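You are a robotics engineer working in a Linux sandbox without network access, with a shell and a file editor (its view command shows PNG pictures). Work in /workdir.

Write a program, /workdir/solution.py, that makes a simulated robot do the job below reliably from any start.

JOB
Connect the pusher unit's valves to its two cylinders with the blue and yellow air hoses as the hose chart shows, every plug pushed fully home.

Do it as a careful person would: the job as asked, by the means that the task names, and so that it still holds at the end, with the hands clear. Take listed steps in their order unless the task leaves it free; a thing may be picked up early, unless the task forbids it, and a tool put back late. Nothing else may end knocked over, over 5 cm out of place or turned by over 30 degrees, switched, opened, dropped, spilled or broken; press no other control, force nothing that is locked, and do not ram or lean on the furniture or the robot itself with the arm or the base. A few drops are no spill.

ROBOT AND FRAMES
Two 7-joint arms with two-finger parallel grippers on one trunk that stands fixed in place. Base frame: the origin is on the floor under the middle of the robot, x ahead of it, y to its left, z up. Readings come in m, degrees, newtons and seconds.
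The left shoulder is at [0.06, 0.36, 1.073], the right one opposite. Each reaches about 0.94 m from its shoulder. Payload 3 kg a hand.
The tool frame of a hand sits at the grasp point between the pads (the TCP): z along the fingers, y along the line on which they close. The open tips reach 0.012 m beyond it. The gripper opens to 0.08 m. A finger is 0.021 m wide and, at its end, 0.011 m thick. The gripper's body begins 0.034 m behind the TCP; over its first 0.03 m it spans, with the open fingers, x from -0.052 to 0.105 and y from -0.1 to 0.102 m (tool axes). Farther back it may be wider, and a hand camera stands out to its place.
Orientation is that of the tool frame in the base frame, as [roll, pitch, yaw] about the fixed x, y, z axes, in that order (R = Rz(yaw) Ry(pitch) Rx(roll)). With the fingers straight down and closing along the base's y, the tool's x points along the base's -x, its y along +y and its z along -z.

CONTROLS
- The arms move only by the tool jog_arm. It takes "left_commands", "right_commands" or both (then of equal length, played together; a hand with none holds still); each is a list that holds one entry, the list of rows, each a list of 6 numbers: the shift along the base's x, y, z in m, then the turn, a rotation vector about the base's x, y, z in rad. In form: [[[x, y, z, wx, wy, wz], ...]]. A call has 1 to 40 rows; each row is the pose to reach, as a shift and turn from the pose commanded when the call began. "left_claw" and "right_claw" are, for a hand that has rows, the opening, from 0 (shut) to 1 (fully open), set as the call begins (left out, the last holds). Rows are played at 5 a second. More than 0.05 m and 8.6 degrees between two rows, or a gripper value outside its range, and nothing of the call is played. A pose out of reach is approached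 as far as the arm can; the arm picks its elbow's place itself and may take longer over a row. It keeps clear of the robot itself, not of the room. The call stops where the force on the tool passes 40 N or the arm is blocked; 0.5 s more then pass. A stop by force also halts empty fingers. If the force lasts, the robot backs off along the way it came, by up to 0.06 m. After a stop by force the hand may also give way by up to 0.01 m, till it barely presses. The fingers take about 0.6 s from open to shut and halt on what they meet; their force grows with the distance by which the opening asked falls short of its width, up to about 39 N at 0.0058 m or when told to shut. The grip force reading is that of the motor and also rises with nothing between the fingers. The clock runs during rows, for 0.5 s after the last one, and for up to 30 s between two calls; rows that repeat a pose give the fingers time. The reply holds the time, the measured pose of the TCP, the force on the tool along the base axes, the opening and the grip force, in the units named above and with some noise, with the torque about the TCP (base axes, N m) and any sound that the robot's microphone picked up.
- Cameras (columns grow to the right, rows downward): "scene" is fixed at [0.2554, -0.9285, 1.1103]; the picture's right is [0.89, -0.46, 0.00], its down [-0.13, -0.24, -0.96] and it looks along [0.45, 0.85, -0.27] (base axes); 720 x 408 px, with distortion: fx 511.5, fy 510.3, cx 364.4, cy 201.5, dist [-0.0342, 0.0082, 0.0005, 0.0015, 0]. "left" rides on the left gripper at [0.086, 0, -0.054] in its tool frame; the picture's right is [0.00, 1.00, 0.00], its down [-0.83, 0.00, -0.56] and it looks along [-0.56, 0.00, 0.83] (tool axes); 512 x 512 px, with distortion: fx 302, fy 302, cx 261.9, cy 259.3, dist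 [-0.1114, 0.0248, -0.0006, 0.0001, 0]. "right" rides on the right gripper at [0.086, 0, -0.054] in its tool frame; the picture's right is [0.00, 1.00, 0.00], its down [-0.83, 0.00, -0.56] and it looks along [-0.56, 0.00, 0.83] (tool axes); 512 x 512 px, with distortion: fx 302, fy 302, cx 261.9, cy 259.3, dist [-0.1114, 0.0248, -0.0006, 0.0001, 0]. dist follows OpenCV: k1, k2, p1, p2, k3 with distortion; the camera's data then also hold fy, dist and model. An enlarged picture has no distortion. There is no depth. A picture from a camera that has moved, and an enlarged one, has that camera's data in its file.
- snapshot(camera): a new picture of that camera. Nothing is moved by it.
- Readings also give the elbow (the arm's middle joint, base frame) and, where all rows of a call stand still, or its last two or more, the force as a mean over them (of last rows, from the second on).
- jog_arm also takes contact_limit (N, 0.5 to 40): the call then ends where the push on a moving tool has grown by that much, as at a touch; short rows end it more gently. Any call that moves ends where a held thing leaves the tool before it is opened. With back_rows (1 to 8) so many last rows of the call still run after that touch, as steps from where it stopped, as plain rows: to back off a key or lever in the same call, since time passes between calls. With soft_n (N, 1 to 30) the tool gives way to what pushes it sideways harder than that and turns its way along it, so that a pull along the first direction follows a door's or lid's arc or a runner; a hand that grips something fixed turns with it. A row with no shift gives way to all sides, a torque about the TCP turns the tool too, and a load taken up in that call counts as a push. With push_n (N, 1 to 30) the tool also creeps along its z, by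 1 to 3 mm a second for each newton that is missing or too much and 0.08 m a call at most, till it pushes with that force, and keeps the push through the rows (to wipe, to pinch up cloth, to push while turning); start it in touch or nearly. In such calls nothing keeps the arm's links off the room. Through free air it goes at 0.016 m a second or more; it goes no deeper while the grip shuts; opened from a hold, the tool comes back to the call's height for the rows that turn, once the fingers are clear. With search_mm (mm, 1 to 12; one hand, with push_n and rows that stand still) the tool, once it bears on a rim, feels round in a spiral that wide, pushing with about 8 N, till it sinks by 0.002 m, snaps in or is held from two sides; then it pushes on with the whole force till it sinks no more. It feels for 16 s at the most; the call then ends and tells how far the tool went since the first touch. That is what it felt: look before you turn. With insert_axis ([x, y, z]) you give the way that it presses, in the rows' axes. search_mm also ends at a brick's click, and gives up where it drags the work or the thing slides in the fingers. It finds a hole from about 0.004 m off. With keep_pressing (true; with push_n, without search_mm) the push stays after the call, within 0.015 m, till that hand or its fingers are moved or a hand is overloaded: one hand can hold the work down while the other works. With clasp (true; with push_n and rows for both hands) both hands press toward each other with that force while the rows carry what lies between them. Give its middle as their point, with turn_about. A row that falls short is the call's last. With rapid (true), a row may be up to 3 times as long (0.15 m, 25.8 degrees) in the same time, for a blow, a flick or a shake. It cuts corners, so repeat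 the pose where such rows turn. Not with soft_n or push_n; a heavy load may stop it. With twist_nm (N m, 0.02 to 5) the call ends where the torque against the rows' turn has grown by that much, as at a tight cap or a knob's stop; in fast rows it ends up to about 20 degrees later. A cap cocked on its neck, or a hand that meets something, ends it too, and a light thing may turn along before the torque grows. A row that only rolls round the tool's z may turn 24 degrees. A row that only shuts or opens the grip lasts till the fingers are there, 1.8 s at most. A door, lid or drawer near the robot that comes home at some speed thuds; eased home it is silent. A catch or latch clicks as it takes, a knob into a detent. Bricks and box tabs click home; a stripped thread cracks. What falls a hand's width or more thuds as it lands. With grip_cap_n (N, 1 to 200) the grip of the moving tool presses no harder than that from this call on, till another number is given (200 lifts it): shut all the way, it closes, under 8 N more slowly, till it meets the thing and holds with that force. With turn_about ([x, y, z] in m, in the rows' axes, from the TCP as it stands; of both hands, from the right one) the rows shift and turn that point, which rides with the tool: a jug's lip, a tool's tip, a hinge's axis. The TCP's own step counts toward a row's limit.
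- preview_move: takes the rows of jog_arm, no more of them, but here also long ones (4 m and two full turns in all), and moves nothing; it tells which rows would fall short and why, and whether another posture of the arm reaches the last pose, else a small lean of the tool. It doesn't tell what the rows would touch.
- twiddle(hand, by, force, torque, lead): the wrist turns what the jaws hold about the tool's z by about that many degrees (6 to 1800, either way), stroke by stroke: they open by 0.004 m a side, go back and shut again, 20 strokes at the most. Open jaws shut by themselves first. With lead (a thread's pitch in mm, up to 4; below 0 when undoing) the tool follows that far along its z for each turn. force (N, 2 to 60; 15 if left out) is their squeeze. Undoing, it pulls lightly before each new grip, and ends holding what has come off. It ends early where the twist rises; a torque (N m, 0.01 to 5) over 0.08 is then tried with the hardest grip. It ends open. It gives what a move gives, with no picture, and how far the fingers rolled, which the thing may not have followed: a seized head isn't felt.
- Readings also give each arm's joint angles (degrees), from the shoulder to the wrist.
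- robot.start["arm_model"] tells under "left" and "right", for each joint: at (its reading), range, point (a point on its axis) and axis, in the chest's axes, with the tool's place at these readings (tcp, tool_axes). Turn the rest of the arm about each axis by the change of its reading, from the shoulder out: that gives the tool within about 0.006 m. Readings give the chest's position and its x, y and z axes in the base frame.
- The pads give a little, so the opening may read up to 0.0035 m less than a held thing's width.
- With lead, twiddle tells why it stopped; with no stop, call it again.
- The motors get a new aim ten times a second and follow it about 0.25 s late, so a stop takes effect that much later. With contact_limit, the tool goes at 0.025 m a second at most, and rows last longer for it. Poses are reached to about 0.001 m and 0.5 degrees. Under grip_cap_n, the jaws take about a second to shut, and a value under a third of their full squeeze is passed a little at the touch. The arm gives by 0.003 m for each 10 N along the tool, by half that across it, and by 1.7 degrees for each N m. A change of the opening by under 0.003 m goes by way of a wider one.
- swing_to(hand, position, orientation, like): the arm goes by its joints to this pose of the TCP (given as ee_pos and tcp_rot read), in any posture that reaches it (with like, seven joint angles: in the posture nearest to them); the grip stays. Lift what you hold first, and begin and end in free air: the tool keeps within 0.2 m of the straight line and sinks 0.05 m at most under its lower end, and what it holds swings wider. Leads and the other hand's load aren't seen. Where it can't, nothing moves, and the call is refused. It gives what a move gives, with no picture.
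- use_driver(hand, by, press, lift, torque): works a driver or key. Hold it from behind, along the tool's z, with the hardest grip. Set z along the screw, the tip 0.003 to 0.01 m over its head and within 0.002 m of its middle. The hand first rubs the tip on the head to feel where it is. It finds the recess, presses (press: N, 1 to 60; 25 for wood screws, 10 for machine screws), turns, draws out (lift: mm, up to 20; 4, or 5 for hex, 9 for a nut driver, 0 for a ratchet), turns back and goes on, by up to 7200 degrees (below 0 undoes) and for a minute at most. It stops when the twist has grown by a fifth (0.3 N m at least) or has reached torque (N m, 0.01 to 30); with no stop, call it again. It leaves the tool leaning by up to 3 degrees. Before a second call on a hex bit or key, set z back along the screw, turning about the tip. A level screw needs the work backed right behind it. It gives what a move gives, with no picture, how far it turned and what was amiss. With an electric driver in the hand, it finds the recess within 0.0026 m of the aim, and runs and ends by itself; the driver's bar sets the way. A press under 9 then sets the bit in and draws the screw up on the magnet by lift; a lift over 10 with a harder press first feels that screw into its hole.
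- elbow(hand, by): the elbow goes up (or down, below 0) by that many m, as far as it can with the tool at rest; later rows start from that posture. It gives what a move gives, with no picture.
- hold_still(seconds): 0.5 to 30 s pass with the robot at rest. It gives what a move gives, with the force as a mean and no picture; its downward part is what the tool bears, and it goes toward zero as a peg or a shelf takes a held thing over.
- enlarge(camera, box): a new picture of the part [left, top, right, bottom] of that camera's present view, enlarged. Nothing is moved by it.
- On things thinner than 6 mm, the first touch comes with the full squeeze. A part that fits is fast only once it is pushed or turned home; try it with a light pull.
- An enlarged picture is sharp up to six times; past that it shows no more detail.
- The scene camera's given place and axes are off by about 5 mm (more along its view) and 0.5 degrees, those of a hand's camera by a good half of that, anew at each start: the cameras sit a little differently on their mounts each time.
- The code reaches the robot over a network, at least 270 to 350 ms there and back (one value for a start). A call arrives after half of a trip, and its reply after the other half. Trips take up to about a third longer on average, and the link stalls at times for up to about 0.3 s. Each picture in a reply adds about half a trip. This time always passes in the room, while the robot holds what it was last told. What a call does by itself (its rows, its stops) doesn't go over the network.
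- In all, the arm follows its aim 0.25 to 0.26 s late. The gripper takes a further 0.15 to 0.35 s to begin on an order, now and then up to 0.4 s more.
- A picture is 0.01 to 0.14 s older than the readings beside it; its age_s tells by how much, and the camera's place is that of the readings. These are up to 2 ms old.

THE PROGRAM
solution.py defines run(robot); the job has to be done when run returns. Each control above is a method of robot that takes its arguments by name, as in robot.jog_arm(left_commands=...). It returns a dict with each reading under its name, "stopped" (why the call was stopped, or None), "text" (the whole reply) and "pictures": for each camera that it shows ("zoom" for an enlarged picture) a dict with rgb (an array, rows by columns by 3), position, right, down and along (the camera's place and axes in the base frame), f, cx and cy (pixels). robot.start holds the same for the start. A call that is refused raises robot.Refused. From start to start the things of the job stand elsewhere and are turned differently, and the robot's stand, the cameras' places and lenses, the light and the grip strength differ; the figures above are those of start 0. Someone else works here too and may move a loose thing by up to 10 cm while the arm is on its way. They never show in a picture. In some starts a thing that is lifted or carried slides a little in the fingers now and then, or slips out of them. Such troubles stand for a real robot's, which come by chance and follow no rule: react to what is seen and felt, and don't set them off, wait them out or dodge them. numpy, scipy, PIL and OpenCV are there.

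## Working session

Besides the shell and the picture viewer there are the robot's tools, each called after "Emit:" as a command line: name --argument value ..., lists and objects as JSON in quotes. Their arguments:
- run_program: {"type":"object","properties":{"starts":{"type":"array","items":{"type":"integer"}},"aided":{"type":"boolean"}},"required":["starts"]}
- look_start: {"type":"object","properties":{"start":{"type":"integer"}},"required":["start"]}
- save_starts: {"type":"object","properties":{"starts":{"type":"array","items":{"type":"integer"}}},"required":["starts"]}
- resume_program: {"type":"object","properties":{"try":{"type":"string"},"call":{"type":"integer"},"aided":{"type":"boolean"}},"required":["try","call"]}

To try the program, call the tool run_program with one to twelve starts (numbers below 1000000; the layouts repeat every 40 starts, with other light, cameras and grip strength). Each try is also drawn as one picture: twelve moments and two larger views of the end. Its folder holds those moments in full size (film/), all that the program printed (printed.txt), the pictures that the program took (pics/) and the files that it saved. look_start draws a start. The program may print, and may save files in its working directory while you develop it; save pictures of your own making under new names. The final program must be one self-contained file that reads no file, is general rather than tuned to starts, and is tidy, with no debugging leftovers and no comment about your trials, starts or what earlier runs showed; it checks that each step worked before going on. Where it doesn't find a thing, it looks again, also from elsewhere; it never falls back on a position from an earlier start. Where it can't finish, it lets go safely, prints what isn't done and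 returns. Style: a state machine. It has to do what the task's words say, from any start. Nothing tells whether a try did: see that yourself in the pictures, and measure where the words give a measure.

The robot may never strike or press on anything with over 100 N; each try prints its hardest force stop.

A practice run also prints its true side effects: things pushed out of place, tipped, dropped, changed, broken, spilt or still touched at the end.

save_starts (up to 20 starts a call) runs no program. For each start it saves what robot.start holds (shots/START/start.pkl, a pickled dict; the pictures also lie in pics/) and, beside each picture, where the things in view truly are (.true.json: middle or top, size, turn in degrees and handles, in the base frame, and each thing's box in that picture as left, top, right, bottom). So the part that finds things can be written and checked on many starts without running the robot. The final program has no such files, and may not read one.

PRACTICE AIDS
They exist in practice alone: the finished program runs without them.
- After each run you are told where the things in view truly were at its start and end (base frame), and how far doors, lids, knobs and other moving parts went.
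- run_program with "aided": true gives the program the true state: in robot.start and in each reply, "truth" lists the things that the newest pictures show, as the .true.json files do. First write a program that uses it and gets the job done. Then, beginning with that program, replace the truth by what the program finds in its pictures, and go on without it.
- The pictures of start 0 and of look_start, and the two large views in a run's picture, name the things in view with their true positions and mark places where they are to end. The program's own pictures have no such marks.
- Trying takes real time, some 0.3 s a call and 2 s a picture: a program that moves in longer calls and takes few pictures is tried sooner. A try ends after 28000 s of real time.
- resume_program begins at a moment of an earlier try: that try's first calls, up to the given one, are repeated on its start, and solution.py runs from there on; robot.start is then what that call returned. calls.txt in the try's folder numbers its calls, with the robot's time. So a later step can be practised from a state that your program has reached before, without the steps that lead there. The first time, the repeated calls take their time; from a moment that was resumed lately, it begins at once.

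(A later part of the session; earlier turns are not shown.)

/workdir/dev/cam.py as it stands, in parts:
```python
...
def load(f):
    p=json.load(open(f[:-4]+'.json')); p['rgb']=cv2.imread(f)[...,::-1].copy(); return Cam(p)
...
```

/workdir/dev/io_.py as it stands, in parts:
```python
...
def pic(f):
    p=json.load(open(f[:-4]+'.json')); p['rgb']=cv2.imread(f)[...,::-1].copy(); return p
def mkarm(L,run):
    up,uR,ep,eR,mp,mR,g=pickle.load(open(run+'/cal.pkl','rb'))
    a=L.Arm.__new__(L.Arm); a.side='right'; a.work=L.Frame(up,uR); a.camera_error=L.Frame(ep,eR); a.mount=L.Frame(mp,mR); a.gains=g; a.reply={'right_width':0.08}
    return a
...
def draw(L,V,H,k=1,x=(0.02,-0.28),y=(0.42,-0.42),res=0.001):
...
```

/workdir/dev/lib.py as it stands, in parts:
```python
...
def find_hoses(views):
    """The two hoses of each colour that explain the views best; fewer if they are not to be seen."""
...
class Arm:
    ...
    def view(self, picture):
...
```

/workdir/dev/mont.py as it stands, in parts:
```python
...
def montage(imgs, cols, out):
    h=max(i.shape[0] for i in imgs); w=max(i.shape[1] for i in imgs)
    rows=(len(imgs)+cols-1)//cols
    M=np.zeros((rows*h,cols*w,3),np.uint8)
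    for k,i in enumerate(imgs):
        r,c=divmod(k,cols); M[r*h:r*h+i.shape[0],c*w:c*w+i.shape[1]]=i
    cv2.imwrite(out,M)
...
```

```bash
cd /workdir; cat src/b2_hoses.py src/c_arm.py dev/collect.py dev/io_.py dev/build.sh dev/show.py; nproc; free -g
```

```text
# ---------------------------------------------------------------- finding plugs

@dataclass
class Plug:
    """front is the middle of the barrel's front face; heading and pitch (degrees) point to the stem's tip."""
    colour: int
    front: np.ndarray
    heading: float
    pitch: float = 0.0
    quality: float = 0.0
    port: str = None

    @property
    def frame(self):
        return Frame(self.front, turn("z", self.heading) @ turn("y", -self.pitch))

    def along(self, distance):
        return self.front + np.multiply.outer(distance, direction(self.heading, self.pitch))

    def moved(self, motion):
        axis = motion.R @ direction(self.heading, self.pitch)
        return Plug(self.colour, motion.outer(self.front), np.degrees(np.arctan2(axis[1], axis[0])),
                    np.degrees(np.arcsin(np.clip(axis[2], -1, 1))), self.quality)


def barrel_outline(view, plug, count=56):
    """Points on the barrel's outline in this view, in the plug's frame, and the outward normals in the picture."""
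    angles = np.linspace(0, 2 * np.pi, 32, endpoint=False)
    rims = np.concatenate([np.c_[np.full(32, -back), radius * np.cos(angles), radius * np.sin(angles)]
                           for back, radius in ((0, BARREL_R), (SHOULDER, BARREL_R), (BARREL, NECK_R))])
    pixels = view.project(plug.frame.outer(rims))
    hull = cv2.convexHull(pixels.astype(np.float32), returnPoints=False).ravel()
    hull = np.r_[hull, hull[0]]
    run = np.r_[0, np.cumsum(np.linalg.norm(np.diff(pixels[hull], axis=0), axis=1))]
    stations = (np.arange(count) + 0.5) / count * run[-1]
    points = np.stack([np.interp(stations, run, rims[hull, k]) for k in range(3)], -1)
    edge = view.project(plug.frame.outer(points))
    tangent = np.roll(edge, -1, 0) - np.roll(edge, 1, 0)
    normals = tangent[:, ::-1] * [1, -1] / (np.linalg.norm(tangent, axis=1, keepdims=True) + 1e-9)
    return points, normals * np.sign(((edge - edge.mean(0)) * normals).sum())


def outline_contrast(views, plug, places, axes, band):
    """For each trial pose near the plug's: how much more colour lies just inside its outline than just outside."""
    total, weight = np.zeros(len(places)), 1e-6
    for view in views:
        points, normals = barrel_outline(view, plug)
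        seen = sample(view.clear, view.project(plug.frame.outer(points))) > 0.99
        if seen.mean() < 0.5:
            continue
        pixels = view.project(places[:, None] + np.einsum("bij,nj->bni", axes, points[seen]))
        reach = max(band / view.pixel_size(plug.front), 2.0)
        for share in (0.3, 0.65, 1.0):
            offset = share * reach * normals[seen]
            mask = view.masks[plug.colour]
            total += (sample(mask, pixels - offset) - sample(mask, pixels + offset)).sum(1)
            weight += seen.sum()
    return total / weight


def fit_plug(views, plug, spread, band=0.003, rounds=7, trials=160):
    """Moves the plug till its outline fits the views. spread: how far to search along, across and up (m),
    and in heading and pitch (degrees)."""
    rng = np.random.default_rng(0)
    pivot = SHOULDER / 2
    root = np.diag(np.array(spread, float))
    for k in range(rounds):
        noise = rng.standard_normal((trials // 2, 5)) @ root
        steps = np.r_[noise, -noise]
        angles = np.c_[-plug.pitch - steps[:, 4], plug.heading + steps[:, 3]]
        axes = Rotation.from_euler("yz", angles, degrees=True).as_matrix()
        middles = plug.along(-pivot) + steps[:, :3] @ turn("z", plug.heading).T
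        contrast = outline_contrast(views, plug, middles + pivot * axes[:, :, 0], axes, band * 0.87 ** k)
        elite = steps[np.argsort(-contrast)[:trials // 8]]
        step = elite.mean(0)
        root = np.r_[elite - step, 0.7 * step[None].repeat(len(elite), 0)] / np.sqrt(len(elite))
        root = np.linalg.qr(root, mode="r")
        middle = plug.along(-pivot) + turn("z", plug.heading) @ step[:3]
        heading, pitch = wrap(plug.heading + step[3]), plug.pitch + step[4]
        plug = Plug(plug.colour, middle + pivot * direction(heading, pitch), heading, pitch)
    plug.quality = outline_contrast(views, plug, plug.front[None], plug.frame.R[None], band)[0]
    return plug


class Volume:
    """For each cell of the space over the table and each colour: how badly a hose there would fit the views."""
    ORIGIN = np.array([-0.32, -0.48, TABLE + TUBE_R])
    CELL = np.array([0.0015, 0.0015, 0.003])
    SHAPE = (232, 640, 30)
    UNSEEN = 0.9

    def __init__(self, views):
        nx, ny, nz = self.SHAPE
        coarse = np.stack(np.meshgrid(np.arange(nx // 4) * 4 + 1.5, np.arange(ny // 4) * 4 + 1.5, [0.0],
                                      indexing="ij"), -1)[:, :, 0]
        total = np.zeros((nz, nx, ny, 3), np.float32)
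        for view in views:
            own = [cv2.GaussianBlur(mask, (0, 0), 1.0) for mask in view.masks]
            costs = [-np.log(0.1 + 0.9 * np.maximum(own[c], 0.35 * own[1 - c])) for c in (BLUE, YELLOW)]
            layers = (np.dstack(costs + [np.ones_like(view.clear)]) * view.clear[..., None]).astype(np.float32)
            for z in range(nz):
                pixels = view.project(self.ORIGIN + (coarse + [0, 0, z]) * self.CELL).astype(np.float32)
                total[z] += cv2.remap(layers, cv2.resize(pixels, (ny, nx)), None, cv2.INTER_LINEAR)
        self.cost = [(total[..., c] + 0.15 * self.UNSEEN) / (total[..., 2] + 0.15) for c in (BLUE, YELLOW)]

    def at(self, colour, points):
        cells = np.round((points - self.ORIGIN) / self.CELL).astype(int)
        kept = np.clip(cells, 0, np.array(self.SHAPE) - 1)
        return np.where((cells == kept).all(-1), self.cost[colour][kept[..., 2], kept[..., 0], kept[..., 1]], 2.3)


def plug_template(heading):
    """Weights around a barrel's front, seen from above: colour on the barrel and its tube, none beside and ahead."""
    ticks = np.arange(-30, 31) * Volume.CELL[0]
    x, y = np.meshgrid(ticks, ticks, indexing="ij")
    c, s, _ = direction(heading)
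    along, across = x * c + y * s, np.abs(y * c - x * s)
    parts = [(0.45, -0.022, -0.002, 0.003, 0.006), (0.35, -0.028, -0.001, 0, 0.003), (0.2, -0.042, -0.032, 0, 0.002),
             (-0.35, -0.024, 0, 0.0095, 0.0125), (-0.35, 0.004, 0.011, 0, 0.006), (-0.2, -0.041, -0.034, 0.0055, 0.009)]
    template = np.zeros(x.shape, np.float32)
    for weight, back, ahead, inner, outer in parts:
        part = (along > back) & (along < ahead) & (across >= inner) & (across < outer)
        template += weight * part / part.sum()
    return template


def find_plugs(views, volume, colour):
    """Everything that looks like a plug of this colour, in a port or not, the best first."""
    headings, levels = np.arange(0, 360, 12), (1, 3, 6, 9)
    templates = [plug_template(heading) for heading in headings]
    match = np.array([[cv2.filter2D(np.exp(-volume.cost[colour][z]), -1, template) for template in templates]
                      for z in levels]).reshape(-1, *Volume.SHAPE[:2])
    best, which = match.max(0), match.argmax(0)
    peaks = np.argwhere((best >= cv2.dilate(best, np.ones((7, 7)))) & (best > 0.42))
    guesses = [Plug(colour, port_place(name), 0.0) for name, (_, ring) in PORTS.items() if ring == colour]
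    guesses = [plug for plug in guesses if volume.at(colour, plug.along(np.array([-0.012, -0.024]))).max() < 0.8]
    for i, j in sorted(peaks.tolist(), key=lambda cell: -best[cell[0], cell[1]])[:14]:
        level, k = divmod(which[i, j], len(headings))
        front = Volume.ORIGIN + Volume.CELL * [i, j, levels[level] + 0.5]
        if front[0] < 0.012:
            guesses.append(Plug(colour, front, wrap(headings[k])))
    plugs = []
    fits = [fit_plug(views, guess, (0.002, 0.0012, 0.0025, 5, 6)) for guess in guesses]
    for plug in sorted(fits, key=lambda fit: -fit.quality):
        new = all(np.linalg.norm(plug.along(-0.012) - other.along(-0.012)) > 0.009
                  or abs(wrap(plug.heading - other.heading)) > 60 for other in plugs)
        if new and plug.quality > 0.2:
            plugs.append(plug)
    for plug in plugs:
        for name in PORTS:
            offset = np.abs(plug.front - port_place(name))
            if offset[0] < STEM and offset[1:].max() < 0.004 and abs(plug.heading) < 20:
                plug.port = name
    return plugs


# ---------------------------------------------------------------- following hoses

@dataclass
class Hose:
    """path runs along the tube from the first plug; the second plug is None if it was not found."""
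    plugs: tuple
    path: np.ndarray
    cost: float

    @property
    def colour(self):
        return self.plugs[0].colour

    def reversed(self):
        return Hose(self.plugs[::-1], self.path[::-1], self.cost)

    def ends(self):
        """The hose as seen from each plug that was found."""
        return [self] if self.plugs[1] is None else [self, self.reversed()]


TRACE_STEP = 0.006


def best_per_cell(cells, cost, keep):
    """Indices of the cheapest states in each cell, so many at the most."""
    key = np.round(cells).astype(np.int64) @ (1009 ** np.arange(cells.shape[1]))
    order = np.lexsort((cost, key))
    first = np.r_[True, np.diff(key[order]) != 0]
    rank = np.arange(len(order)) - np.maximum.accumulate(np.where(first, np.arange(len(order)), 0))
    return order[rank < keep]


def follow_tube(volume, plug, others):
    """Beam search along the tube: the best way to each of the other plugs at a hose's length, and the best
    way with no plug at its end."""
    bends = np.array([(a, b) for a in (-16, -10, -6, -2.5, 0, 2.5, 6, 10, 16) for b in (-6, 0, 6)], float)
    bend_cost = 0.3 * (bends[:, 0] / 12) ** 2 + 0.06 * (bends[:, 1] / 6) ** 2
    shifts = np.array([[0, y, z] for y in (-0.0015, 0, 0.0015) for z in (-0.002, 0, 0.002)])
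    paths = plug.frame.outer(shifts + [-BARREL, 0, 0])[:, None]
    angles = np.tile([plug.heading + 180.0, -0.5 * plug.pitch], (len(paths), 1))
    cost = np.zeros(len(paths))
    full = round(TUBE / TRACE_STEP)
    hoses, loose = {}, None
    for n in range(1, full + 4):
        parent = np.repeat(np.arange(len(paths)), len(bends))
        angles = (angles[:, None] + bends).reshape(-1, 2)
        points = paths[parent, -1] + TRACE_STEP * direction(angles[:, 0], angles[:, 1])
        lying = points[:, 2] < Volume.ORIGIN[2]
        points[lying, 2], angles[lying, 1] = Volume.ORIGIN[2], 0.0
        cost = ((cost[:, None] + bend_cost).ravel() + volume.at(plug.colour, points)
                + 2.0 * (points[:, 2] - Volume.ORIGIN[2]))
        kept = np.flatnonzero(cost < cost.min() + 9)
        kept = kept[best_per_cell(np.c_[points / [0.002, 0.002, 0.004], angles / [5, 12]][kept], cost[kept], 1)]
        kept = kept[best_per_cell(points[kept, :2] / 0.012, cost[kept], 60)]
        kept = kept[np.argsort(cost[kept])[:500]]
        paths, angles, cost = np.concatenate([paths[parent[kept]], points[kept, None]], 1), angles[kept], cost[kept]
        given_up = cost[0] + 0.55 * (full - n) + 14
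        if n <= full and (loose is None or given_up < loose.cost):
            loose = Hose((plug, None), paths[0], given_up)
        if n < full - 3:
            continue
        for k, other in enumerate(others):
            gap = np.linalg.norm(paths[:, -1] - other.along(-BARREL), axis=1)
            total = (cost * full / n + (gap / 0.004) ** 2 + (wrap(angles[:, 0] - other.heading) / 25) ** 2
                     + ((n - full) * TRACE_STEP / 0.007) ** 2)
            if k not in hoses or total.min() < hoses[k].cost:
                hoses[k] = Hose((plug, other), paths[total.argmin()], total.min())
    return [hose for hose in hoses.values() if hose.cost < 45] + [loose]


def find_hoses(views):
    """The two hoses of each colour that explain the views best; fewer if they are not to be seen."""
    volume = Volume(views)
    found = []
    for colour in (BLUE, YELLOW):
        plugs = find_plugs(views, volume, colour)[:8]
        options = [hose for plug in plugs for hose in follow_tube(volume, plug, [p for p in plugs if p is not plug])]
        for hose in options:
            hose.cost += sum(25 * max(0.6 - (plug.quality if plug else 0.3), 0) for plug in hose.plugs)
        options = sorted((hose for hose in options if hose.cost < 55), key=lambda hose: hose.cost)
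        best, best_cost = options[:1], options[0].cost + 55 if options else 0
        for a, b in combinations(options, 2):
            apart = all(np.linalg.norm(p.along(-0.012) - q.along(-0.012)) > 0.009
                        for p in a.plugs for q in b.plugs if p and q)
            if apart and a.cost + b.cost < best_cost:
                shared = (cKDTree(a.path).query(b.path)[0] < 0.0035).sum()
                if a.cost + b.cost + 0.4 * shared < best_cost:
                    best, best_cost = [a, b], a.cost + b.cost + 0.4 * shared
        found += best
    return found


# ---------------------------------------------------------------- the arm

class Arm:
    """Moves one arm to poses given in the work frame, and takes its camera's pictures."""

    def __init__(self, robot, side):
        self.robot, self.side = robot, side
        self.work = IDENTITY
        self.reply = robot.start
        self.command = tool_frame(robot.start, side)
        self.mount = self.command.inverse() @ camera_frame(robot.start["pictures"][side])
        self.camera_error = IDENTITY
        self.gains = None

    @property
    def pose(self):
        """The measured pose."""
        return self.work.inverse() @ tool_frame(self.reply, self.side)

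    @property
    def aim(self):
        """The commanded pose."""
        return self.work.inverse() @ self.command

    @property
    def force(self):
        reading = self.reply.get(self.side + "_mean force", self.reply[self.side + "_wrist_force"])
        return np.array(reading) @ self.work.R

    @property
    def width(self):
        return self.reply[self.side + "_width"]

    def rows(self, poses, step, turn_step):
        """Poses in the base frame that lead through the given ones in small enough steps."""
        rows, last = [], self.command
        for pose in poses:
            goal = self.work @ pose
            shift, swing = goal.p - last.p, Rotation.from_matrix(goal.R @ last.R.T).as_rotvec()
            count = int(np.ceil(max(np.linalg.norm(shift) / step, np.degrees(np.linalg.norm(swing)) / turn_step, 1e-6)))
            for k in np.arange(1, count + 1) / count:
                rows.append(Frame(last.p + k * shift, Rotation.from_rotvec(k * swing).as_matrix() @ last.R))
            last = goal
        return rows

    def offsets(self, rows):
        return [[np.r_[row.p - self.command.p, Rotation.from_matrix(row.R @ self.command.R.T).as_rotvec()].tolist()
                 for row in rows]]

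    def move(self, *poses, opening=None, step=0.04, turn_step=8.0, rest=0, **options):
        """Goes through the poses; False if it was stopped on the way."""
        rows = self.rows(poses or [self.aim], step, turn_step)
        rows += [rows[-1]] * rest
        if opening is not None:
            options[self.side + "_claw"] = float(np.clip(opening / 0.08, 0, 1))
        while rows:
            part, rows = rows[:40], rows[40:]
            self.reply = self.robot.jog_arm(**{self.side + "_commands": self.offsets(part)}, **options)
            if self.reply["stopped"]:
                self.command = tool_frame(self.reply, self.side)
                return False
            self.command = part[-1]
        return True

    def view(self, picture):
        given = camera_frame(picture)
        inward = self.work.inverse()
        view = View(picture, inward @ given @ self.camera_error, inward @ given @ self.mount.inverse())
        view.hide_hand(self.width)
        if self.gains is None:
            self.gains = colour_gains(view)
        view.classify(self.gains)
        return view

    def look(self):
        return self.view(self.robot.snapshot(camera=self.side)["pictures"][self.side])

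import pickle
def run(robot):
    left=Arm(robot,'left'); arm=Arm(robot,'right')
    left.move(Frame(np.array([0.35,0.5,1.12]),hand_axes(0)))
    arm.move(Frame(np.array([0.62,-0.15,1.0]),hand_axes(0,5)),rest=1)
    v=arm.look(); unit=find_port_row(v)
    print('rough',unit and unit.p.round(4))
    if unit is None: return
    views=[v]
    for x,y,z,yaw,tilt in [(-0.08,0.10,0.10,0,28),(-0.09,0.06,0.11,-45,12),(-0.09,-0.06,0.11,45,12),(-0.08,-0.10,0.10,0,28),(-0.07,0,0.14,0,-12)]:
        arm.move(unit@Frame(np.array([x,y,z]),hand_axes(yaw,tilt)),rest=2)
        views.append(arm.look())
    S=[(v,n,ring_middle(v,unit,n)) for v in views for n in PORTS]; S=[s for s in S if s[2] is not None]
    unit,err,miss=calibrate(S,unit)
    print('unit',len(S),unit.p.round(4),np.degrees(np.arctan2(unit.R[1,0],unit.R[0,0])).round(2),err.p.round(4),np.degrees(Rotation.from_matrix(err.R).as_rotvec()).round(2),round(miss,3))
    arm.work=unit; arm.camera_error=err
    for x,y,z,tilt in [(-0.17,-0.22,0.235,0),(-0.10,-0.08,0.21,-15),(-0.10,0.08,0.21,-15),(-0.17,0.22,0.235,0)]:
        arm.move(Frame(np.array([x,y,z]),hand_axes(0,tilt)),rest=1)
        arm.look()
    pickle.dump((unit.p,unit.R,err.p,err.R,arm.mount.p,arm.mount.R,arm.gains),open('cal.pkl','wb'))
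import glob,json,pickle,os
import numpy as np, cv2
from mont import montage
def pic(f):
    p=json.load(open(f[:-4]+'.json')); p['rgb']=cv2.imread(f)[...,::-1].copy(); return p
def mkarm(L,run):
    up,uR,ep,eR,mp,mR,g=pickle.load(open(run+'/cal.pkl','rb'))
    a=L.Arm.__new__(L.Arm); a.side='right'; a.work=L.Frame(up,uR); a.camera_error=L.Frame(ep,eR); a.mount=L.Frame(mp,mR); a.gains=g; a.reply={'right_width':0.08}
    return a
def ortho(L,v,img,z,res=0.001,x=(0.02,-0.32),y=(0.45,-0.45)):
    X,Y=np.meshgrid(np.arange(x[0],x[1],-res),np.arange(y[0],y[1],-res),indexing='ij')
    return L.sample(img,v.project(np.stack([X,Y,0*X+z],-1)))
def draw(L,V,H,k=1,x=(0.02,-0.28),y=(0.42,-0.42),res=0.001):
    W=np.array([ortho(L,v,v.clear,L.TABLE+0.003,res,x,y) for v in V])
    I=[ortho(L,v,v.rgb,L.TABLE+0.003,res,x,y) for v in V]
    im=np.zeros_like(I[0])
    for j in [0,3,2,1][-len(V):] if len(V)==4 else range(len(V)): im[W[j]>0.9]=I[j][W[j]>0.9]
    im=im[...,::-1].copy()
    px=lambda p:(int(round((y[0]-p[1])/res)),int(round((x[0]-p[0])/res)))
    for n,h in enumerate(H):
        col=[(0,0,255),(255,255,255),(255,0,255),(0,0,0)][n%4]
        for p in h.path: cv2.circle(im,px(p),1+int((p[2]-L.TABLE)/0.012),col,1)
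        for p in h.plugs:
            if p: cv2.line(im,px(p.along(-0.03)),px(p.front),col,2); cv2.circle(im,px(p.front),4,col,1)
    return im,px
#!/bin/bash
cd /workdir; cat src/a_head.py src/b_view.py src/b2_hoses.py $(ls src/b3*.py 2>/dev/null) src/c_arm.py $(ls src/d*.py 2>/dev/null) > dev/lib.py
import sys,glob,os; sys.path.insert(0,'/workdir/dev')
from mont import *
d=sys.argv[1]; cols=int(sys.argv[2]); sel=sys.argv[3:]
fs=sorted(glob.glob(d+'/pics/*.png'))
fs=[f for f in fs if not os.path.basename(f).startswith('000')]
if sel:
    keep=[]
    for s in sel:
        a,_,b=s.partition('-'); b=b or a
        keep+=[f for f in fs if int(a)<=int(os.path.basename(f).split('_')[0])<=int(b)]
    fs=keep
ims=[]
for f in fs:
    i=cv2.imread(f)
    if i.shape[0]==512 and i.shape[1]==512: i=i[::-1,::-1].copy()
    elif i.shape[1]>600: i=cv2.resize(i,None,fx=600/i.shape[1],fy=600/i.shape[1],interpolation=cv2.INTER_AREA)
    cv2.putText(i,os.path.basename(f)[:-4],(5,20),0,0.6,(0,0,255),2); ims.append(i)
montage(ims,cols,'/workdir/dev/m.png')
2
               total        used        free      shared  buff/cache   available
Mem:               3           0           3           0           0           3
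Swap:              0           0           0
```

```bash
cd /workdir; bash dev/build.sh; cat > dev/t1.py <<'E'
import sys,time; sys.path.insert(0,'/workdir/dev')
import lib as L, numpy as np, cv2, glob
from io_ import *
ims=[]
for s in [2,5,15,19,21,36]:
    run=f'runs/009_start{s}'
    a=mkarm(L,run); V=[a.view(pic(f)) for f in sorted(glob.glob(run+'/pics/*right.png'))[-4:]]
    t=time.time(); H=L.find_hoses(V); print(s,time.time()-t,[round(h.cost,1) for h in H])
    im,px=draw(L,V,H); ims.append(im)
montage(ims,2,'dev/m.png')
E
python3 dev/t1.py; cat dev/mont.py; cat runs/008_start1/calls.txt | cut -c1-260 | tail -42
```

```text
2 9.114428997039795 [np.float64(8.7), np.float64(11.1), np.float64(6.7), np.float64(7.2)]
5 10.19456148147583 [np.float64(5.9), np.float64(7.3), np.float64(3.7), np.float64(24.9)]
15 9.52696681022644 [np.float64(5.4), np.float64(9.4), np.float64(5.6), np.float64(5.8)]
19 10.259492635726929 [np.float64(5.4), np.float64(6.7), np.float64(4.2), np.float64(4.5)]
21 10.084686040878296 [np.float64(5.6), np.float64(7.5), np.float64(5.5), np.float64(25.8)]
36 9.003751993179321 [np.float64(6.1), np.float64(7.9), np.float64(5.0), np.float64(7.2)]
import sys, cv2, numpy as np
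def montage(imgs, cols, out):
    h=max(i.shape[0] for i in imgs); w=max(i.shape[1] for i in imgs)
    rows=(len(imgs)+cols-1)//cols
    M=np.zeros((rows*h,cols*w,3),np.uint8)
    for k,i in enumerate(imgs):
        r,c=divmod(k,cols); M[r*h:r*h+i.shape[0],c*w:c*w+i.shape[1]]=i
    cv2.imwrite(out,M)
if __name__=='__main__':
    out=sys.argv[1]; cols=int(sys.argv[2])
    montage([cv2.imread(f) for f in sys.argv[3:]],cols,out)
7 16.9 s enlarge
8 22.7 s jog_arm
9 26.8 s jog_arm
10 27.1 s enlarge
11 31.6 s jog_arm
12 35.2 s jog_arm
13 39.0 s jog_arm
14 41.0 s jog_arm
15 43.7 s jog_arm
16 45.0 s jog_arm
17 47.5 s jog_arm
18 47.8 s snapshot
19 49.8 s jog_arm
20 54.4 s jog_arm
21 56.0 s jog_arm
22 56.4 s enlarge
23 58.3 s jog_arm
24 59.7 s jog_arm
25 61.2 s jog_arm
26 62.7 s jog_arm
27 64.2 s jog_arm
28 65.7 s jog_arm
29 67.1 s jog_arm
30 68.5 s jog_arm
31 70.0 s jog_arm
32 71.5 s jog_arm
33 73.0 s jog_arm
34 74.4 s jog_arm
35 75.9 s jog_arm
36 76.2 s snapshot
37 77.8 s jog_arm
38 79.3 s jog_arm
39 80.8 s jog_arm
40 82.2 s jog_arm
41 83.7 s jog_arm
42 85.1 s jog_arm
43 86.5 s jog_arm
44 88.0 s jog_arm
45 90.3 s jog_arm
46 92.3 s jog_arm
47 92.6 s snapshot
48 93.1 s enlarge
```

View /workdir/dev/m.png

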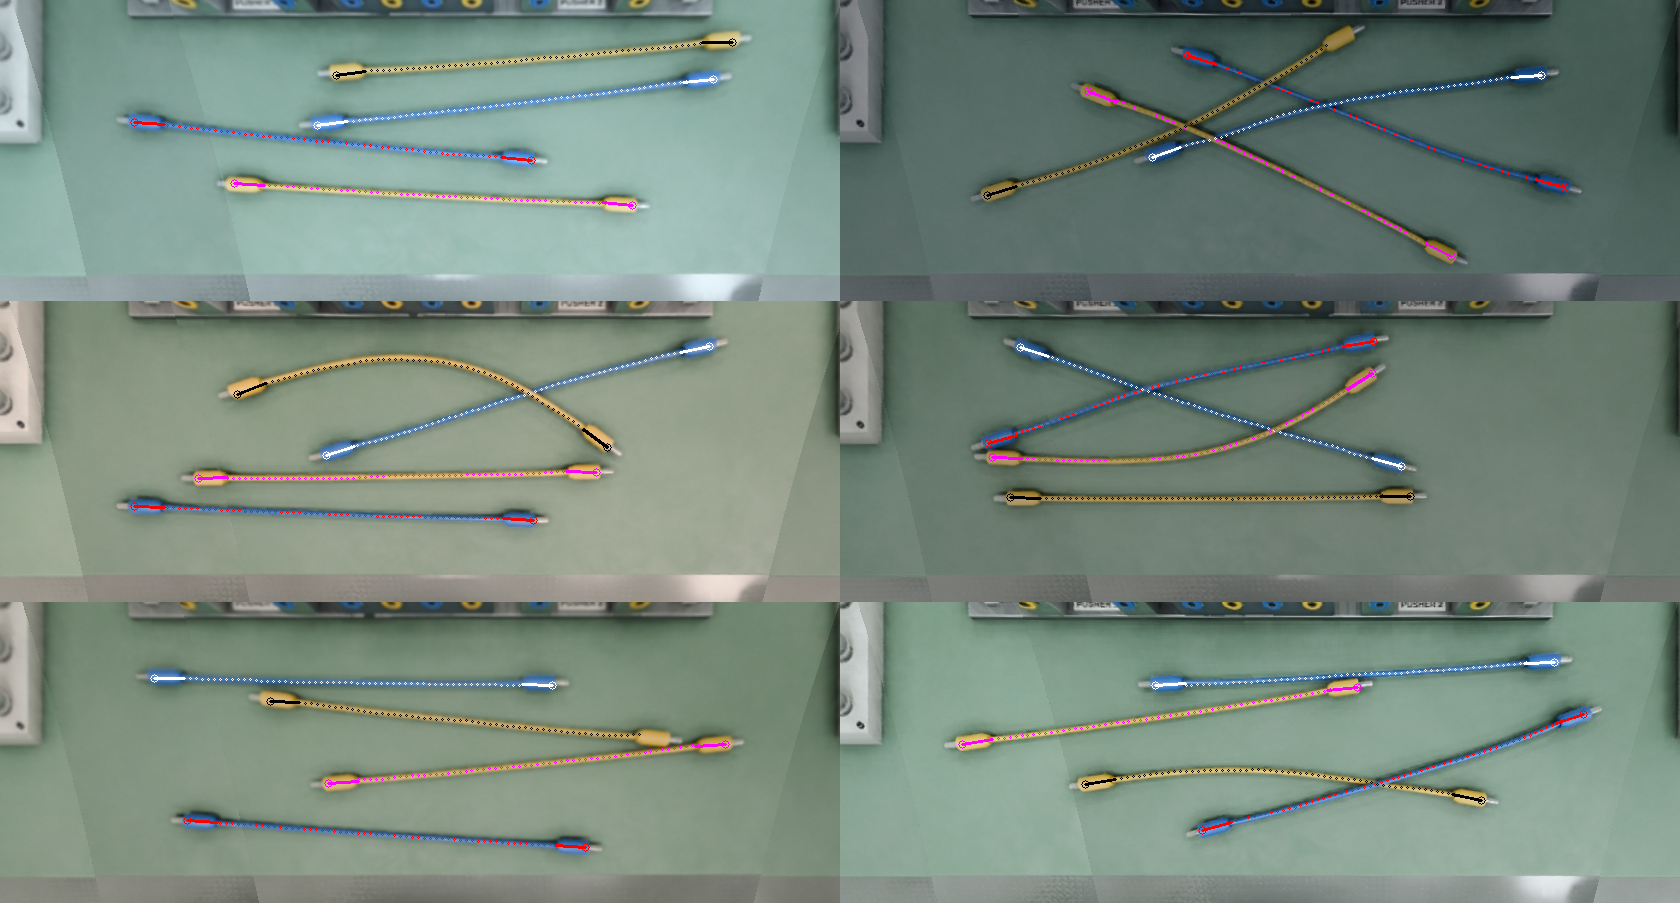

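```bash
cd /workdir; ls runs/008_start1/pics | grep png; python3 dev/show.py runs/008_start1 3 10-48; python3 - <<'E'
import pickle,numpy as np
s=pickle.load(open('shots/0/start.pkl','rb'))
print(s.keys()); print(s['arm_model']['right'])
E
grep -n -i "preview" -A6 runs/*/printed.txt | head -30 | cut -c1-400
```

```text
000_left.png
000_right.png
000_scene.png
004_zoom.png
006_zoom.png
009_zoom.png
013_zoom.png
024_right.png
029_zoom.png
046_right.png
060_right.png
061_zoom.png
dict_keys(['stopped', 'text', 'clock', 'left_ee_pos', 'left_tcp_rot', 'left_wrist_force', 'left_torque', 'left_width', 'left_grip_force', 'left_joint angles', 'left_elbow', 'right_ee_pos', 'right_tcp_rot', 'right_wrist_force', 'right_torque', 'right_width', 'right_grip_force', 'right_joint angles', 'right_elbow', 'chest position', 'chest axes', 'pictures', 'arm_model'])
{'at': [4.55, -29.8, 4.73, 152.36, 2.79, 57.38, 7.15], 'range': [[-164.0, 164.0], [-99.0, 99.0], [-164.0, 164.0], [6.0, 174.0], [-164.0, 164.0], [-33.0, 179.0], [-209.0, 119.0]], 'point': [[0.06, -0.36, 0.0], [0.06, -0.36, 0.0], [-0.0966, -0.3725, 0.2742], [-0.026, -0.36, 0.3151], [0.3385, -0.3102, 0.1775], [0.3385, -0.3102, 0.1775], [0.4258, -0.2993, 0.0705]], 'axis': [[0.0, 0.0, 1.0], [-0.0793, 0.9969, 0.0], [-0.4955, -0.0394, 0.8677], [-0.1504, 0.9878, -0.041], [0.8358, 0.1049, -0.539], [-0.1245, 0.9922, 0.0], [0.0, 0.0, -1.0]], 'slides': [False, False, False, False, False, False, False], 'tcp': [0.4258, -0.2993, -0.0295], 'tool_axes': [[-1.0, 0.0, 0.0], [0.0, 1.0, 0.0], [0.0, 0.0, -1.0]]}
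```

View /workdir/dev/m.png

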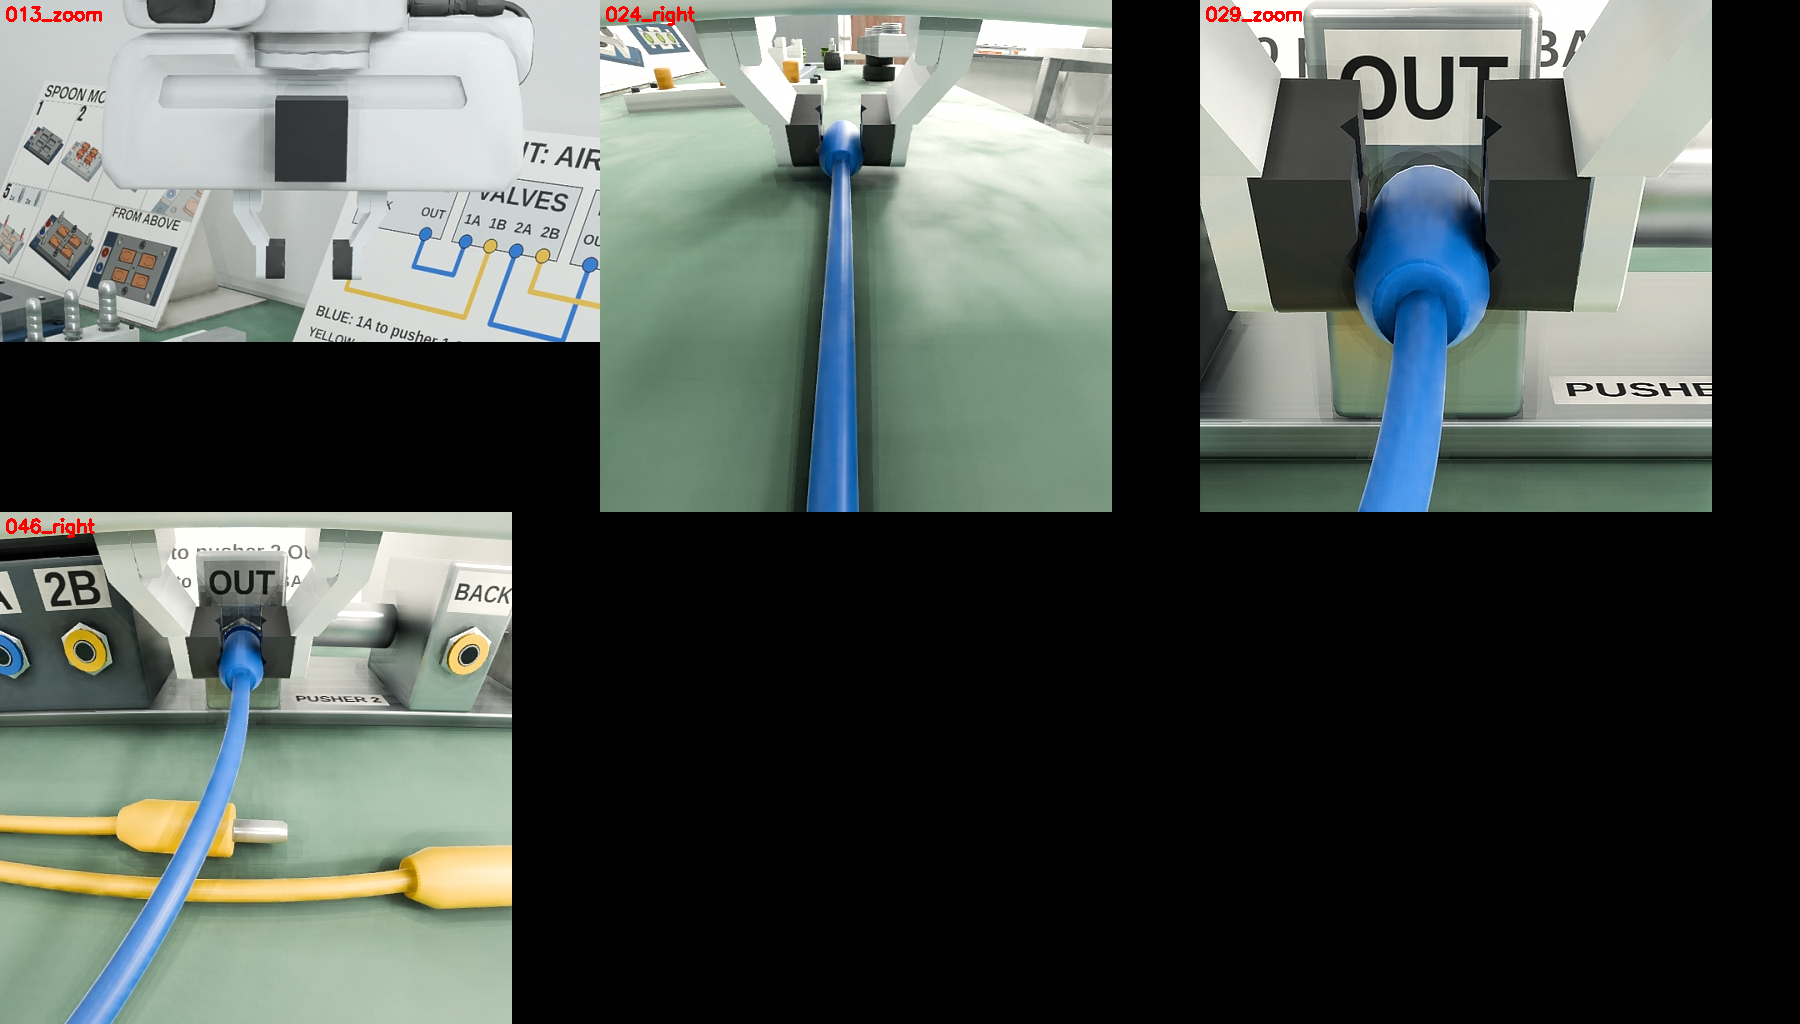

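```bash
cd /workdir; cut -c1-230 runs/008_start1/printed.txt | tail -45; cat shots/0/pics/000_scene.true.json | python3 -c "
import json,sys
d=json.load(sys.stdin)
for t in (d if isinstance(d,list) else d.get('things',d)): print(str(t)[:260])"
```

```text
right go [ 0.5  -0.4   1.02] -> [0.4998, -0.3989, 1.0208] [179.8, 0.2, 179.6] F [0.1, -0.2, -0.7] w 0.024 stop None pics [] clock 35.2 real 1.5
right go [ 0.664  -0.464   0.8055] -> [0.6641, -0.4629, 0.8059] [179.6, 19.9, 89.8] F [0.1, 0.5, 0.7] w 0.0278 stop None pics [] clock 39.0 real 1.3
right go [ 0.664  -0.464   0.7605] -> [0.6648, -0.4641, 0.7617] [179.6, 20.0, 89.9] F [-0.2, 0.8, -0.3] w 0.0278 stop None pics [] clock 41.0 real 0.9
right go [ 0.664  -0.464   0.7495] -> [0.6648, -0.4638, 0.755] [179.7, 19.9, 89.9] F [0.2, -0.1, 0.2] w 0.0282 stop stopped in row 9 (right hand): the force on the tool changed by as much as was asked; the commanded pose now lies 
TABLE [0.6648, -0.4638, 0.755] [-0.01, 0.04, 0.03]
right go [ 0.664 -0.464  0.756] -> [0.6643, -0.4642, 0.7563] [179.7, 20.0, 89.9] F [0.2, 0.4, -0.1] w 0.0282 stop None pics [] clock 45.0 real 0.5
right go [ 0.664 -0.464  0.756] -> [0.6644, -0.4642, 0.7563] [179.7, 20.0, 89.9] F [0.2, 0.0, 0.1] w 0.0128 stop None pics [] clock 47.5 real 1.3
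right go [ 0.6644 -0.4642  0.7963] -> [0.6634, -0.4641, 0.7979] [179.7, 20.0, 89.9] F [0.8, 0.0, 0.4] w 0.0128 stop None pics [] clock 49.8 real 1.4
right go [ 0.741  -0.2953  0.7938] -> [0.7404, -0.2949, 0.7948] [-180.0, 20.0, -179.9] F [0.1, -0.5, 0.5] w 0.0128 stop None pics [] clock 54.4 real 3.7
right go [ 0.759  -0.2953  0.7958] -> [0.7583, -0.2956, 0.7955] [-179.9, 20.0, 180.0] F [0.2, -0.2, -1.4] w 0.0128 stop None pics [] clock 56.0 real 1.4
right go [ 0.765  -0.2953  0.7838] -> [0.7637, -0.2952, 0.7839] [-179.9, 20.0, 180.0] F [0.4, 0.4, 0.9] w 0.0128 stop None pics [] clock 58.3 real 1.2
right go [ 0.767  -0.2953  0.7838] -> [0.7659, -0.2949, 0.7853] [-179.9, 20.1, -180.0] F [-0.6, -0.3, 1.4] w 0.0128 stop None pics [] clock 59.7 real 0.9
   [0.01, -0.02, 0.03] ([], ['stopped', 'text', 'pictures'])
right go [ 0.769  -0.2953  0.7838] -> [0.7679, -0.2948, 0.7852] [-179.9, 20.0, -180.0] F [-2.9, 1.3, 0.5] w 0.0128 stop None pics [] clock 61.2 real 1.2
   [0.04, 0.03, -0.01] ([], ['stopped', 'text', 'pictures'])
right go [ 0.771  -0.2953  0.7838] -> [0.77, -0.2948, 0.7851] [-179.9, 20.1, 180.0] F [-3.0, 0.6, 3.4] w 0.0128 stop None pics [] clock 62.7 real 1.0
   [-0.01, -0.07, 0.02] ([], ['stopped', 'text', 'pictures'])
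right go [ 0.773  -0.2953  0.7838] -> [0.7709, -0.2948, 0.7852] [-179.9, 20.0, -179.9] F [-3.2, 1.6, 1.4] w 0.0128 stop None pics [] clock 64.2 real 0.9
   [0.03, -0.01, 0.05] ([], ['stopped', 'text', 'pictures'])
right go [ 0.775  -0.2953  0.7838] -> [0.7722, -0.2949, 0.7852] [-179.9, 20.0, -179.9] F [-6.9, 0.9, 4.1] w 0.0128 stop None pics [] clock 65.7 real 0.9
   [-0.01, -0.05, 0.04] ([], ['stopped', 'text', 'pictures'])
right go [ 0.777  -0.2953  0.7838] -> [0.7728, -0.2949, 0.7854] [-179.9, 19.8, -179.9] F [-10.9, 1.7, 2.3] w 0.0128 stop None pics [] clock 67.1 real 1.2
   [0.0, 0.0, 0.0] ([], ['stopped', 'text', 'pictures'])
right go [ 0.779  -0.2953  0.7838] -> [0.7751, -0.2951, 0.7852] [-179.9, 19.8, -179.9] F [-7.3, 1.9, 1.9] w 0.0128 stop None pics [] clock 68.5 real 1.0
   [0.04, 0.03, 0.04] ([], ['stopped', 'text', 'pictures'])
right go [ 0.781  -0.2953  0.7838] -> [0.777, -0.2951, 0.7853] [180.0, 19.8, -179.9] F [-8.6, 2.5, 2.4] w 0.0128 stop None pics [] clock 70.0 real 0.9
   [0.02, 0.03, 0.02] (['heard: snap'], ['stopped', 'text', 'heard', 'pictures'])
right go [ 0.783  -0.2953  0.7838] -> [0.7772, -0.2951, 0.7853] [180.0, 19.7, -179.9] F [-12.0, 1.7, 3.5] w 0.0128 stop None pics [] clock 71.5 real 0.9
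   [0.01, -0.01, 0.03] ([], ['stopped', 'text', 'pictures'])
right go [ 0.785  -0.2953  0.7838] -> [0.7773, -0.2951, 0.7853] [-179.9, 19.7, -179.9] F [-19.5, 2.2, 6.6] w 0.0128 stop None pics [] clock 73.0 real 1.2
   [0.02, -0.04, 0.03] ([], ['stopped', 'text', 'pictures'])
right go [ 0.787  -0.2953  0.7838] -> [0.7774, -0.2951, 0.7852] [-179.9, 19.4, -179.9] F [-27.0, 1.2, 8.3] w 0.0128 stop None pics [] clock 74.4 real 1.0
   [0.02, 0.05, -0.01] ([], ['stopped', 'text', 'pictures'])
right go [ 0.789  -0.2953  0.7838] -> [0.7783, -0.2951, 0.7842] [-179.9, 19.0, -179.9] F [-33.0, 0.7, 8.9] w 0.0128 stop None pics [] clock 75.9 real 1.0
   [0.05, 0.2, 0.03] ([], ['stopped', 'text', 'pictures'])
right go [ 0.787  -0.2953  0.7838] -> [0.7783, -0.2951, 0.7841] [-179.9, 19.1, -180.0] F [-28.5, -0.1, 8.5] w 0.0128 stop None pics [] clock 77.8 real 1.1
right go [ 0.785  -0.2953  0.7838] -> [0.7783, -0.2951, 0.784] [-179.9, 19.3, -180.0] F [-19.4, 1.2, 3.7] w 0.0128 stop None pics [] clock 79.3 real 1.2
right go [ 0.783  -0.2953  0.7838] -> [0.7781, -0.2951, 0.7839] [-179.9, 19.6, -179.9] F [-11.1, 1.2, 3.5] w 0.0128 stop None pics [] clock 80.8 real 1.0
right go [ 0.781  -0.2953  0.7838] -> [0.7781, -0.2951, 0.7839] [-180.0, 19.6, -179.9] F [-5.9, 0.5, 0.9] w 0.0128 stop None pics [] clock 82.2 real 0.9
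right go [ 0.779  -0.2953  0.7838] -> [0.778, -0.2952, 0.7838] [180.0, 19.8, -179.9] F [1.7, 3.6, -1.1] w 0.0128 stop None pics [] clock 83.7 real 0.9
right go [ 0.777  -0.2953  0.7838] -> [0.7778, -0.2952, 0.7838] [180.0, 20.0, -179.9] F [7.7, 3.2, -3.3] w 0.0128 stop None pics [] clock 85.1 real 1.1
right go [ 0.775  -0.2953  0.7838] -> [0.7771, -0.295, 0.7838] [-180.0, 20.1, -179.9] F [9.6, 1.4, -3.6] w 0.0128 stop None pics [] clock 86.5 real 0.9
right go [ 0.7771 -0.2953  0.7838] -> [0.7771, -0.2949, 0.7839] [-179.9, 19.9, 180.0] F [0.7, 1.0, -1.5] w 0.0128 stop None pics [] clock 88.0 real 0.8
right go [ 0.7771 -0.2953  0.7838] -> [0.7769, -0.2952, 0.7849] [-179.9, 19.9, 180.0] F [0.9, 0.1, -0.7] w 0.0237 stop None pics [] clock 90.3 real 1.0
right go [ 0.7771 -0.2953  0.8438] -> [0.7757, -0.2943, 0.8444] [-179.9, 19.8, 180.0] F [0.4, 0.4, 1.0] w 0.0237 stop None pics [] clock 92.3 real 1.0
{'name': 'blue air hose', 'centre': [0.653, -0.301, 0.743], 'corners': [[0.647, -0.129, 0.747], [0.647, -0.129, 0.747], [0.656, -0.473, 0.747], [0.656, -0.473, 0.747]], 'top_z': 0.747, 'box': [353, 256, 472, 342]}
{'name': 'blue hose plug', 'centre': [0.646, -0.109, 0.747], 'size': [0.014, 0.014, 0.044], 'yaw': 3.0, 'tilt': 90, 'foot_top_z': [0.739, 0.755], 'box': [342, 248, 355, 260]}
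{'name': 'blue hose plug', 'centre': [0.656, -0.493, 0.747], 'size': [0.014, 0.014, 0.044], 'yaw': -179.0, 'tilt': 90, 'foot_top_z': [0.739, 0.755], 'box': [470, 337, 497, 359]}
{'name': 'yellow air hose', 'centre': [0.625, -0.196, 0.743], 'corners': [[0.616, -0.024, 0.747], [0.616, -0.024, 0.747], [0.637, -0.368, 0.747], [0.637, -0.368, 0.747]], 'top_z': 0.747, 'box': [316, 242, 416, 312]}
{'name': 'yellow hose plug', 'centre': [0.615, -0.004, 0.747], 'size': [0.014, 0.014, 0.044], 'yaw': -177.0, 'tilt': 90, 'foot_top_z': [0.739, 0.755], 'box': [307, 236, 318, 245]}
{'name': 'yellow hose plug', 'centre': [0.638, -0.387, 0.747], 'size': [0.014, 0.014, 0.044], 'yaw': 4.0, 'tilt': 90, 'foot_top_z': [0.739, 0.755], 'box': [415, 308, 437, 325]}
{'name': 'blue air hose', 'centre': [0.708, -0.075, 0.745], 'corners': [[0.754, 0.091, 0.747], [0.67, -0.242, 0.747], [0.67, -0.242, 0.747], [0.754, 0.091, 0.747]], 'top_z': 0.748, 'box': [351, 217, 393, 275]}
{'name': 'blue hose plug', 'centre': [0.758, 0.111, 0.747], 'size': [0.014, 0.014, 0.044], 'yaw': 168.0, 'tilt': 92, 'foot_top_z': [0.738, 0.756], 'box': [347, 212, 354, 220]}
{'name': 'blue hose plug', 'centre': [0.665, -0.262, 0.747], 'size': [0.014, 0.014, 0.044], 'yaw': -14.0, 'tilt': 90, 'foot_top_z': [0.739, 0.755], 'box': [390, 273, 403, 287]}
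{'name': 'yellow air hose', 'centre': [0.701, -0.226, 0.743], 'corners': [[0.641, -0.065, 0.747], [0.641, -0.065, 0.747], [0.744, -0.392, 0.747], [0.744, -0.392, 0.747]], 'top_z': 0.747, 'box': [336, 246, 483, 303]}
{'name': 'yellow hose plug', 'centre': [0.631, -0.048, 0.747], 'size': [0.014, 0.014, 0.044], 'yaw': -152.0, 'tilt': 90, 'foot_top_z': [0.739, 0.755], 'box': [319, 241, 338, 250]}
{'name': 'yellow hose plug', 'centre': [0.749, -0.411, 0.747], 'size': [0.014, 0.014, 0.044], 'yaw': 12.0, 'tilt': 90, 'foot_top_z': [0.739, 0.755], 'box': [482, 299, 509, 314]}
{'name': 'guide pillar', 'centre': [0.7, 0.225, 0.784], 'size': [0.022, 0.022, 0.076], 'yaw': 0.0, 'tilt': 0, 'foot_top_z': [0.746, 0.822], 'box': [305, 177, 313, 201]}
```

```bash
cd /workdir; python3 dev/show.py runs/009_start19 5; python3 - <<'E'
import cv2
m=cv2.imread('/workdir/dev/m.png'); cv2.imwrite('/workdir/dev/m.png',cv2.resize(m,None,fx=0.7,fy=0.7,interpolation=cv2.INTER_AREA))
E
```

```text
(no output)
```

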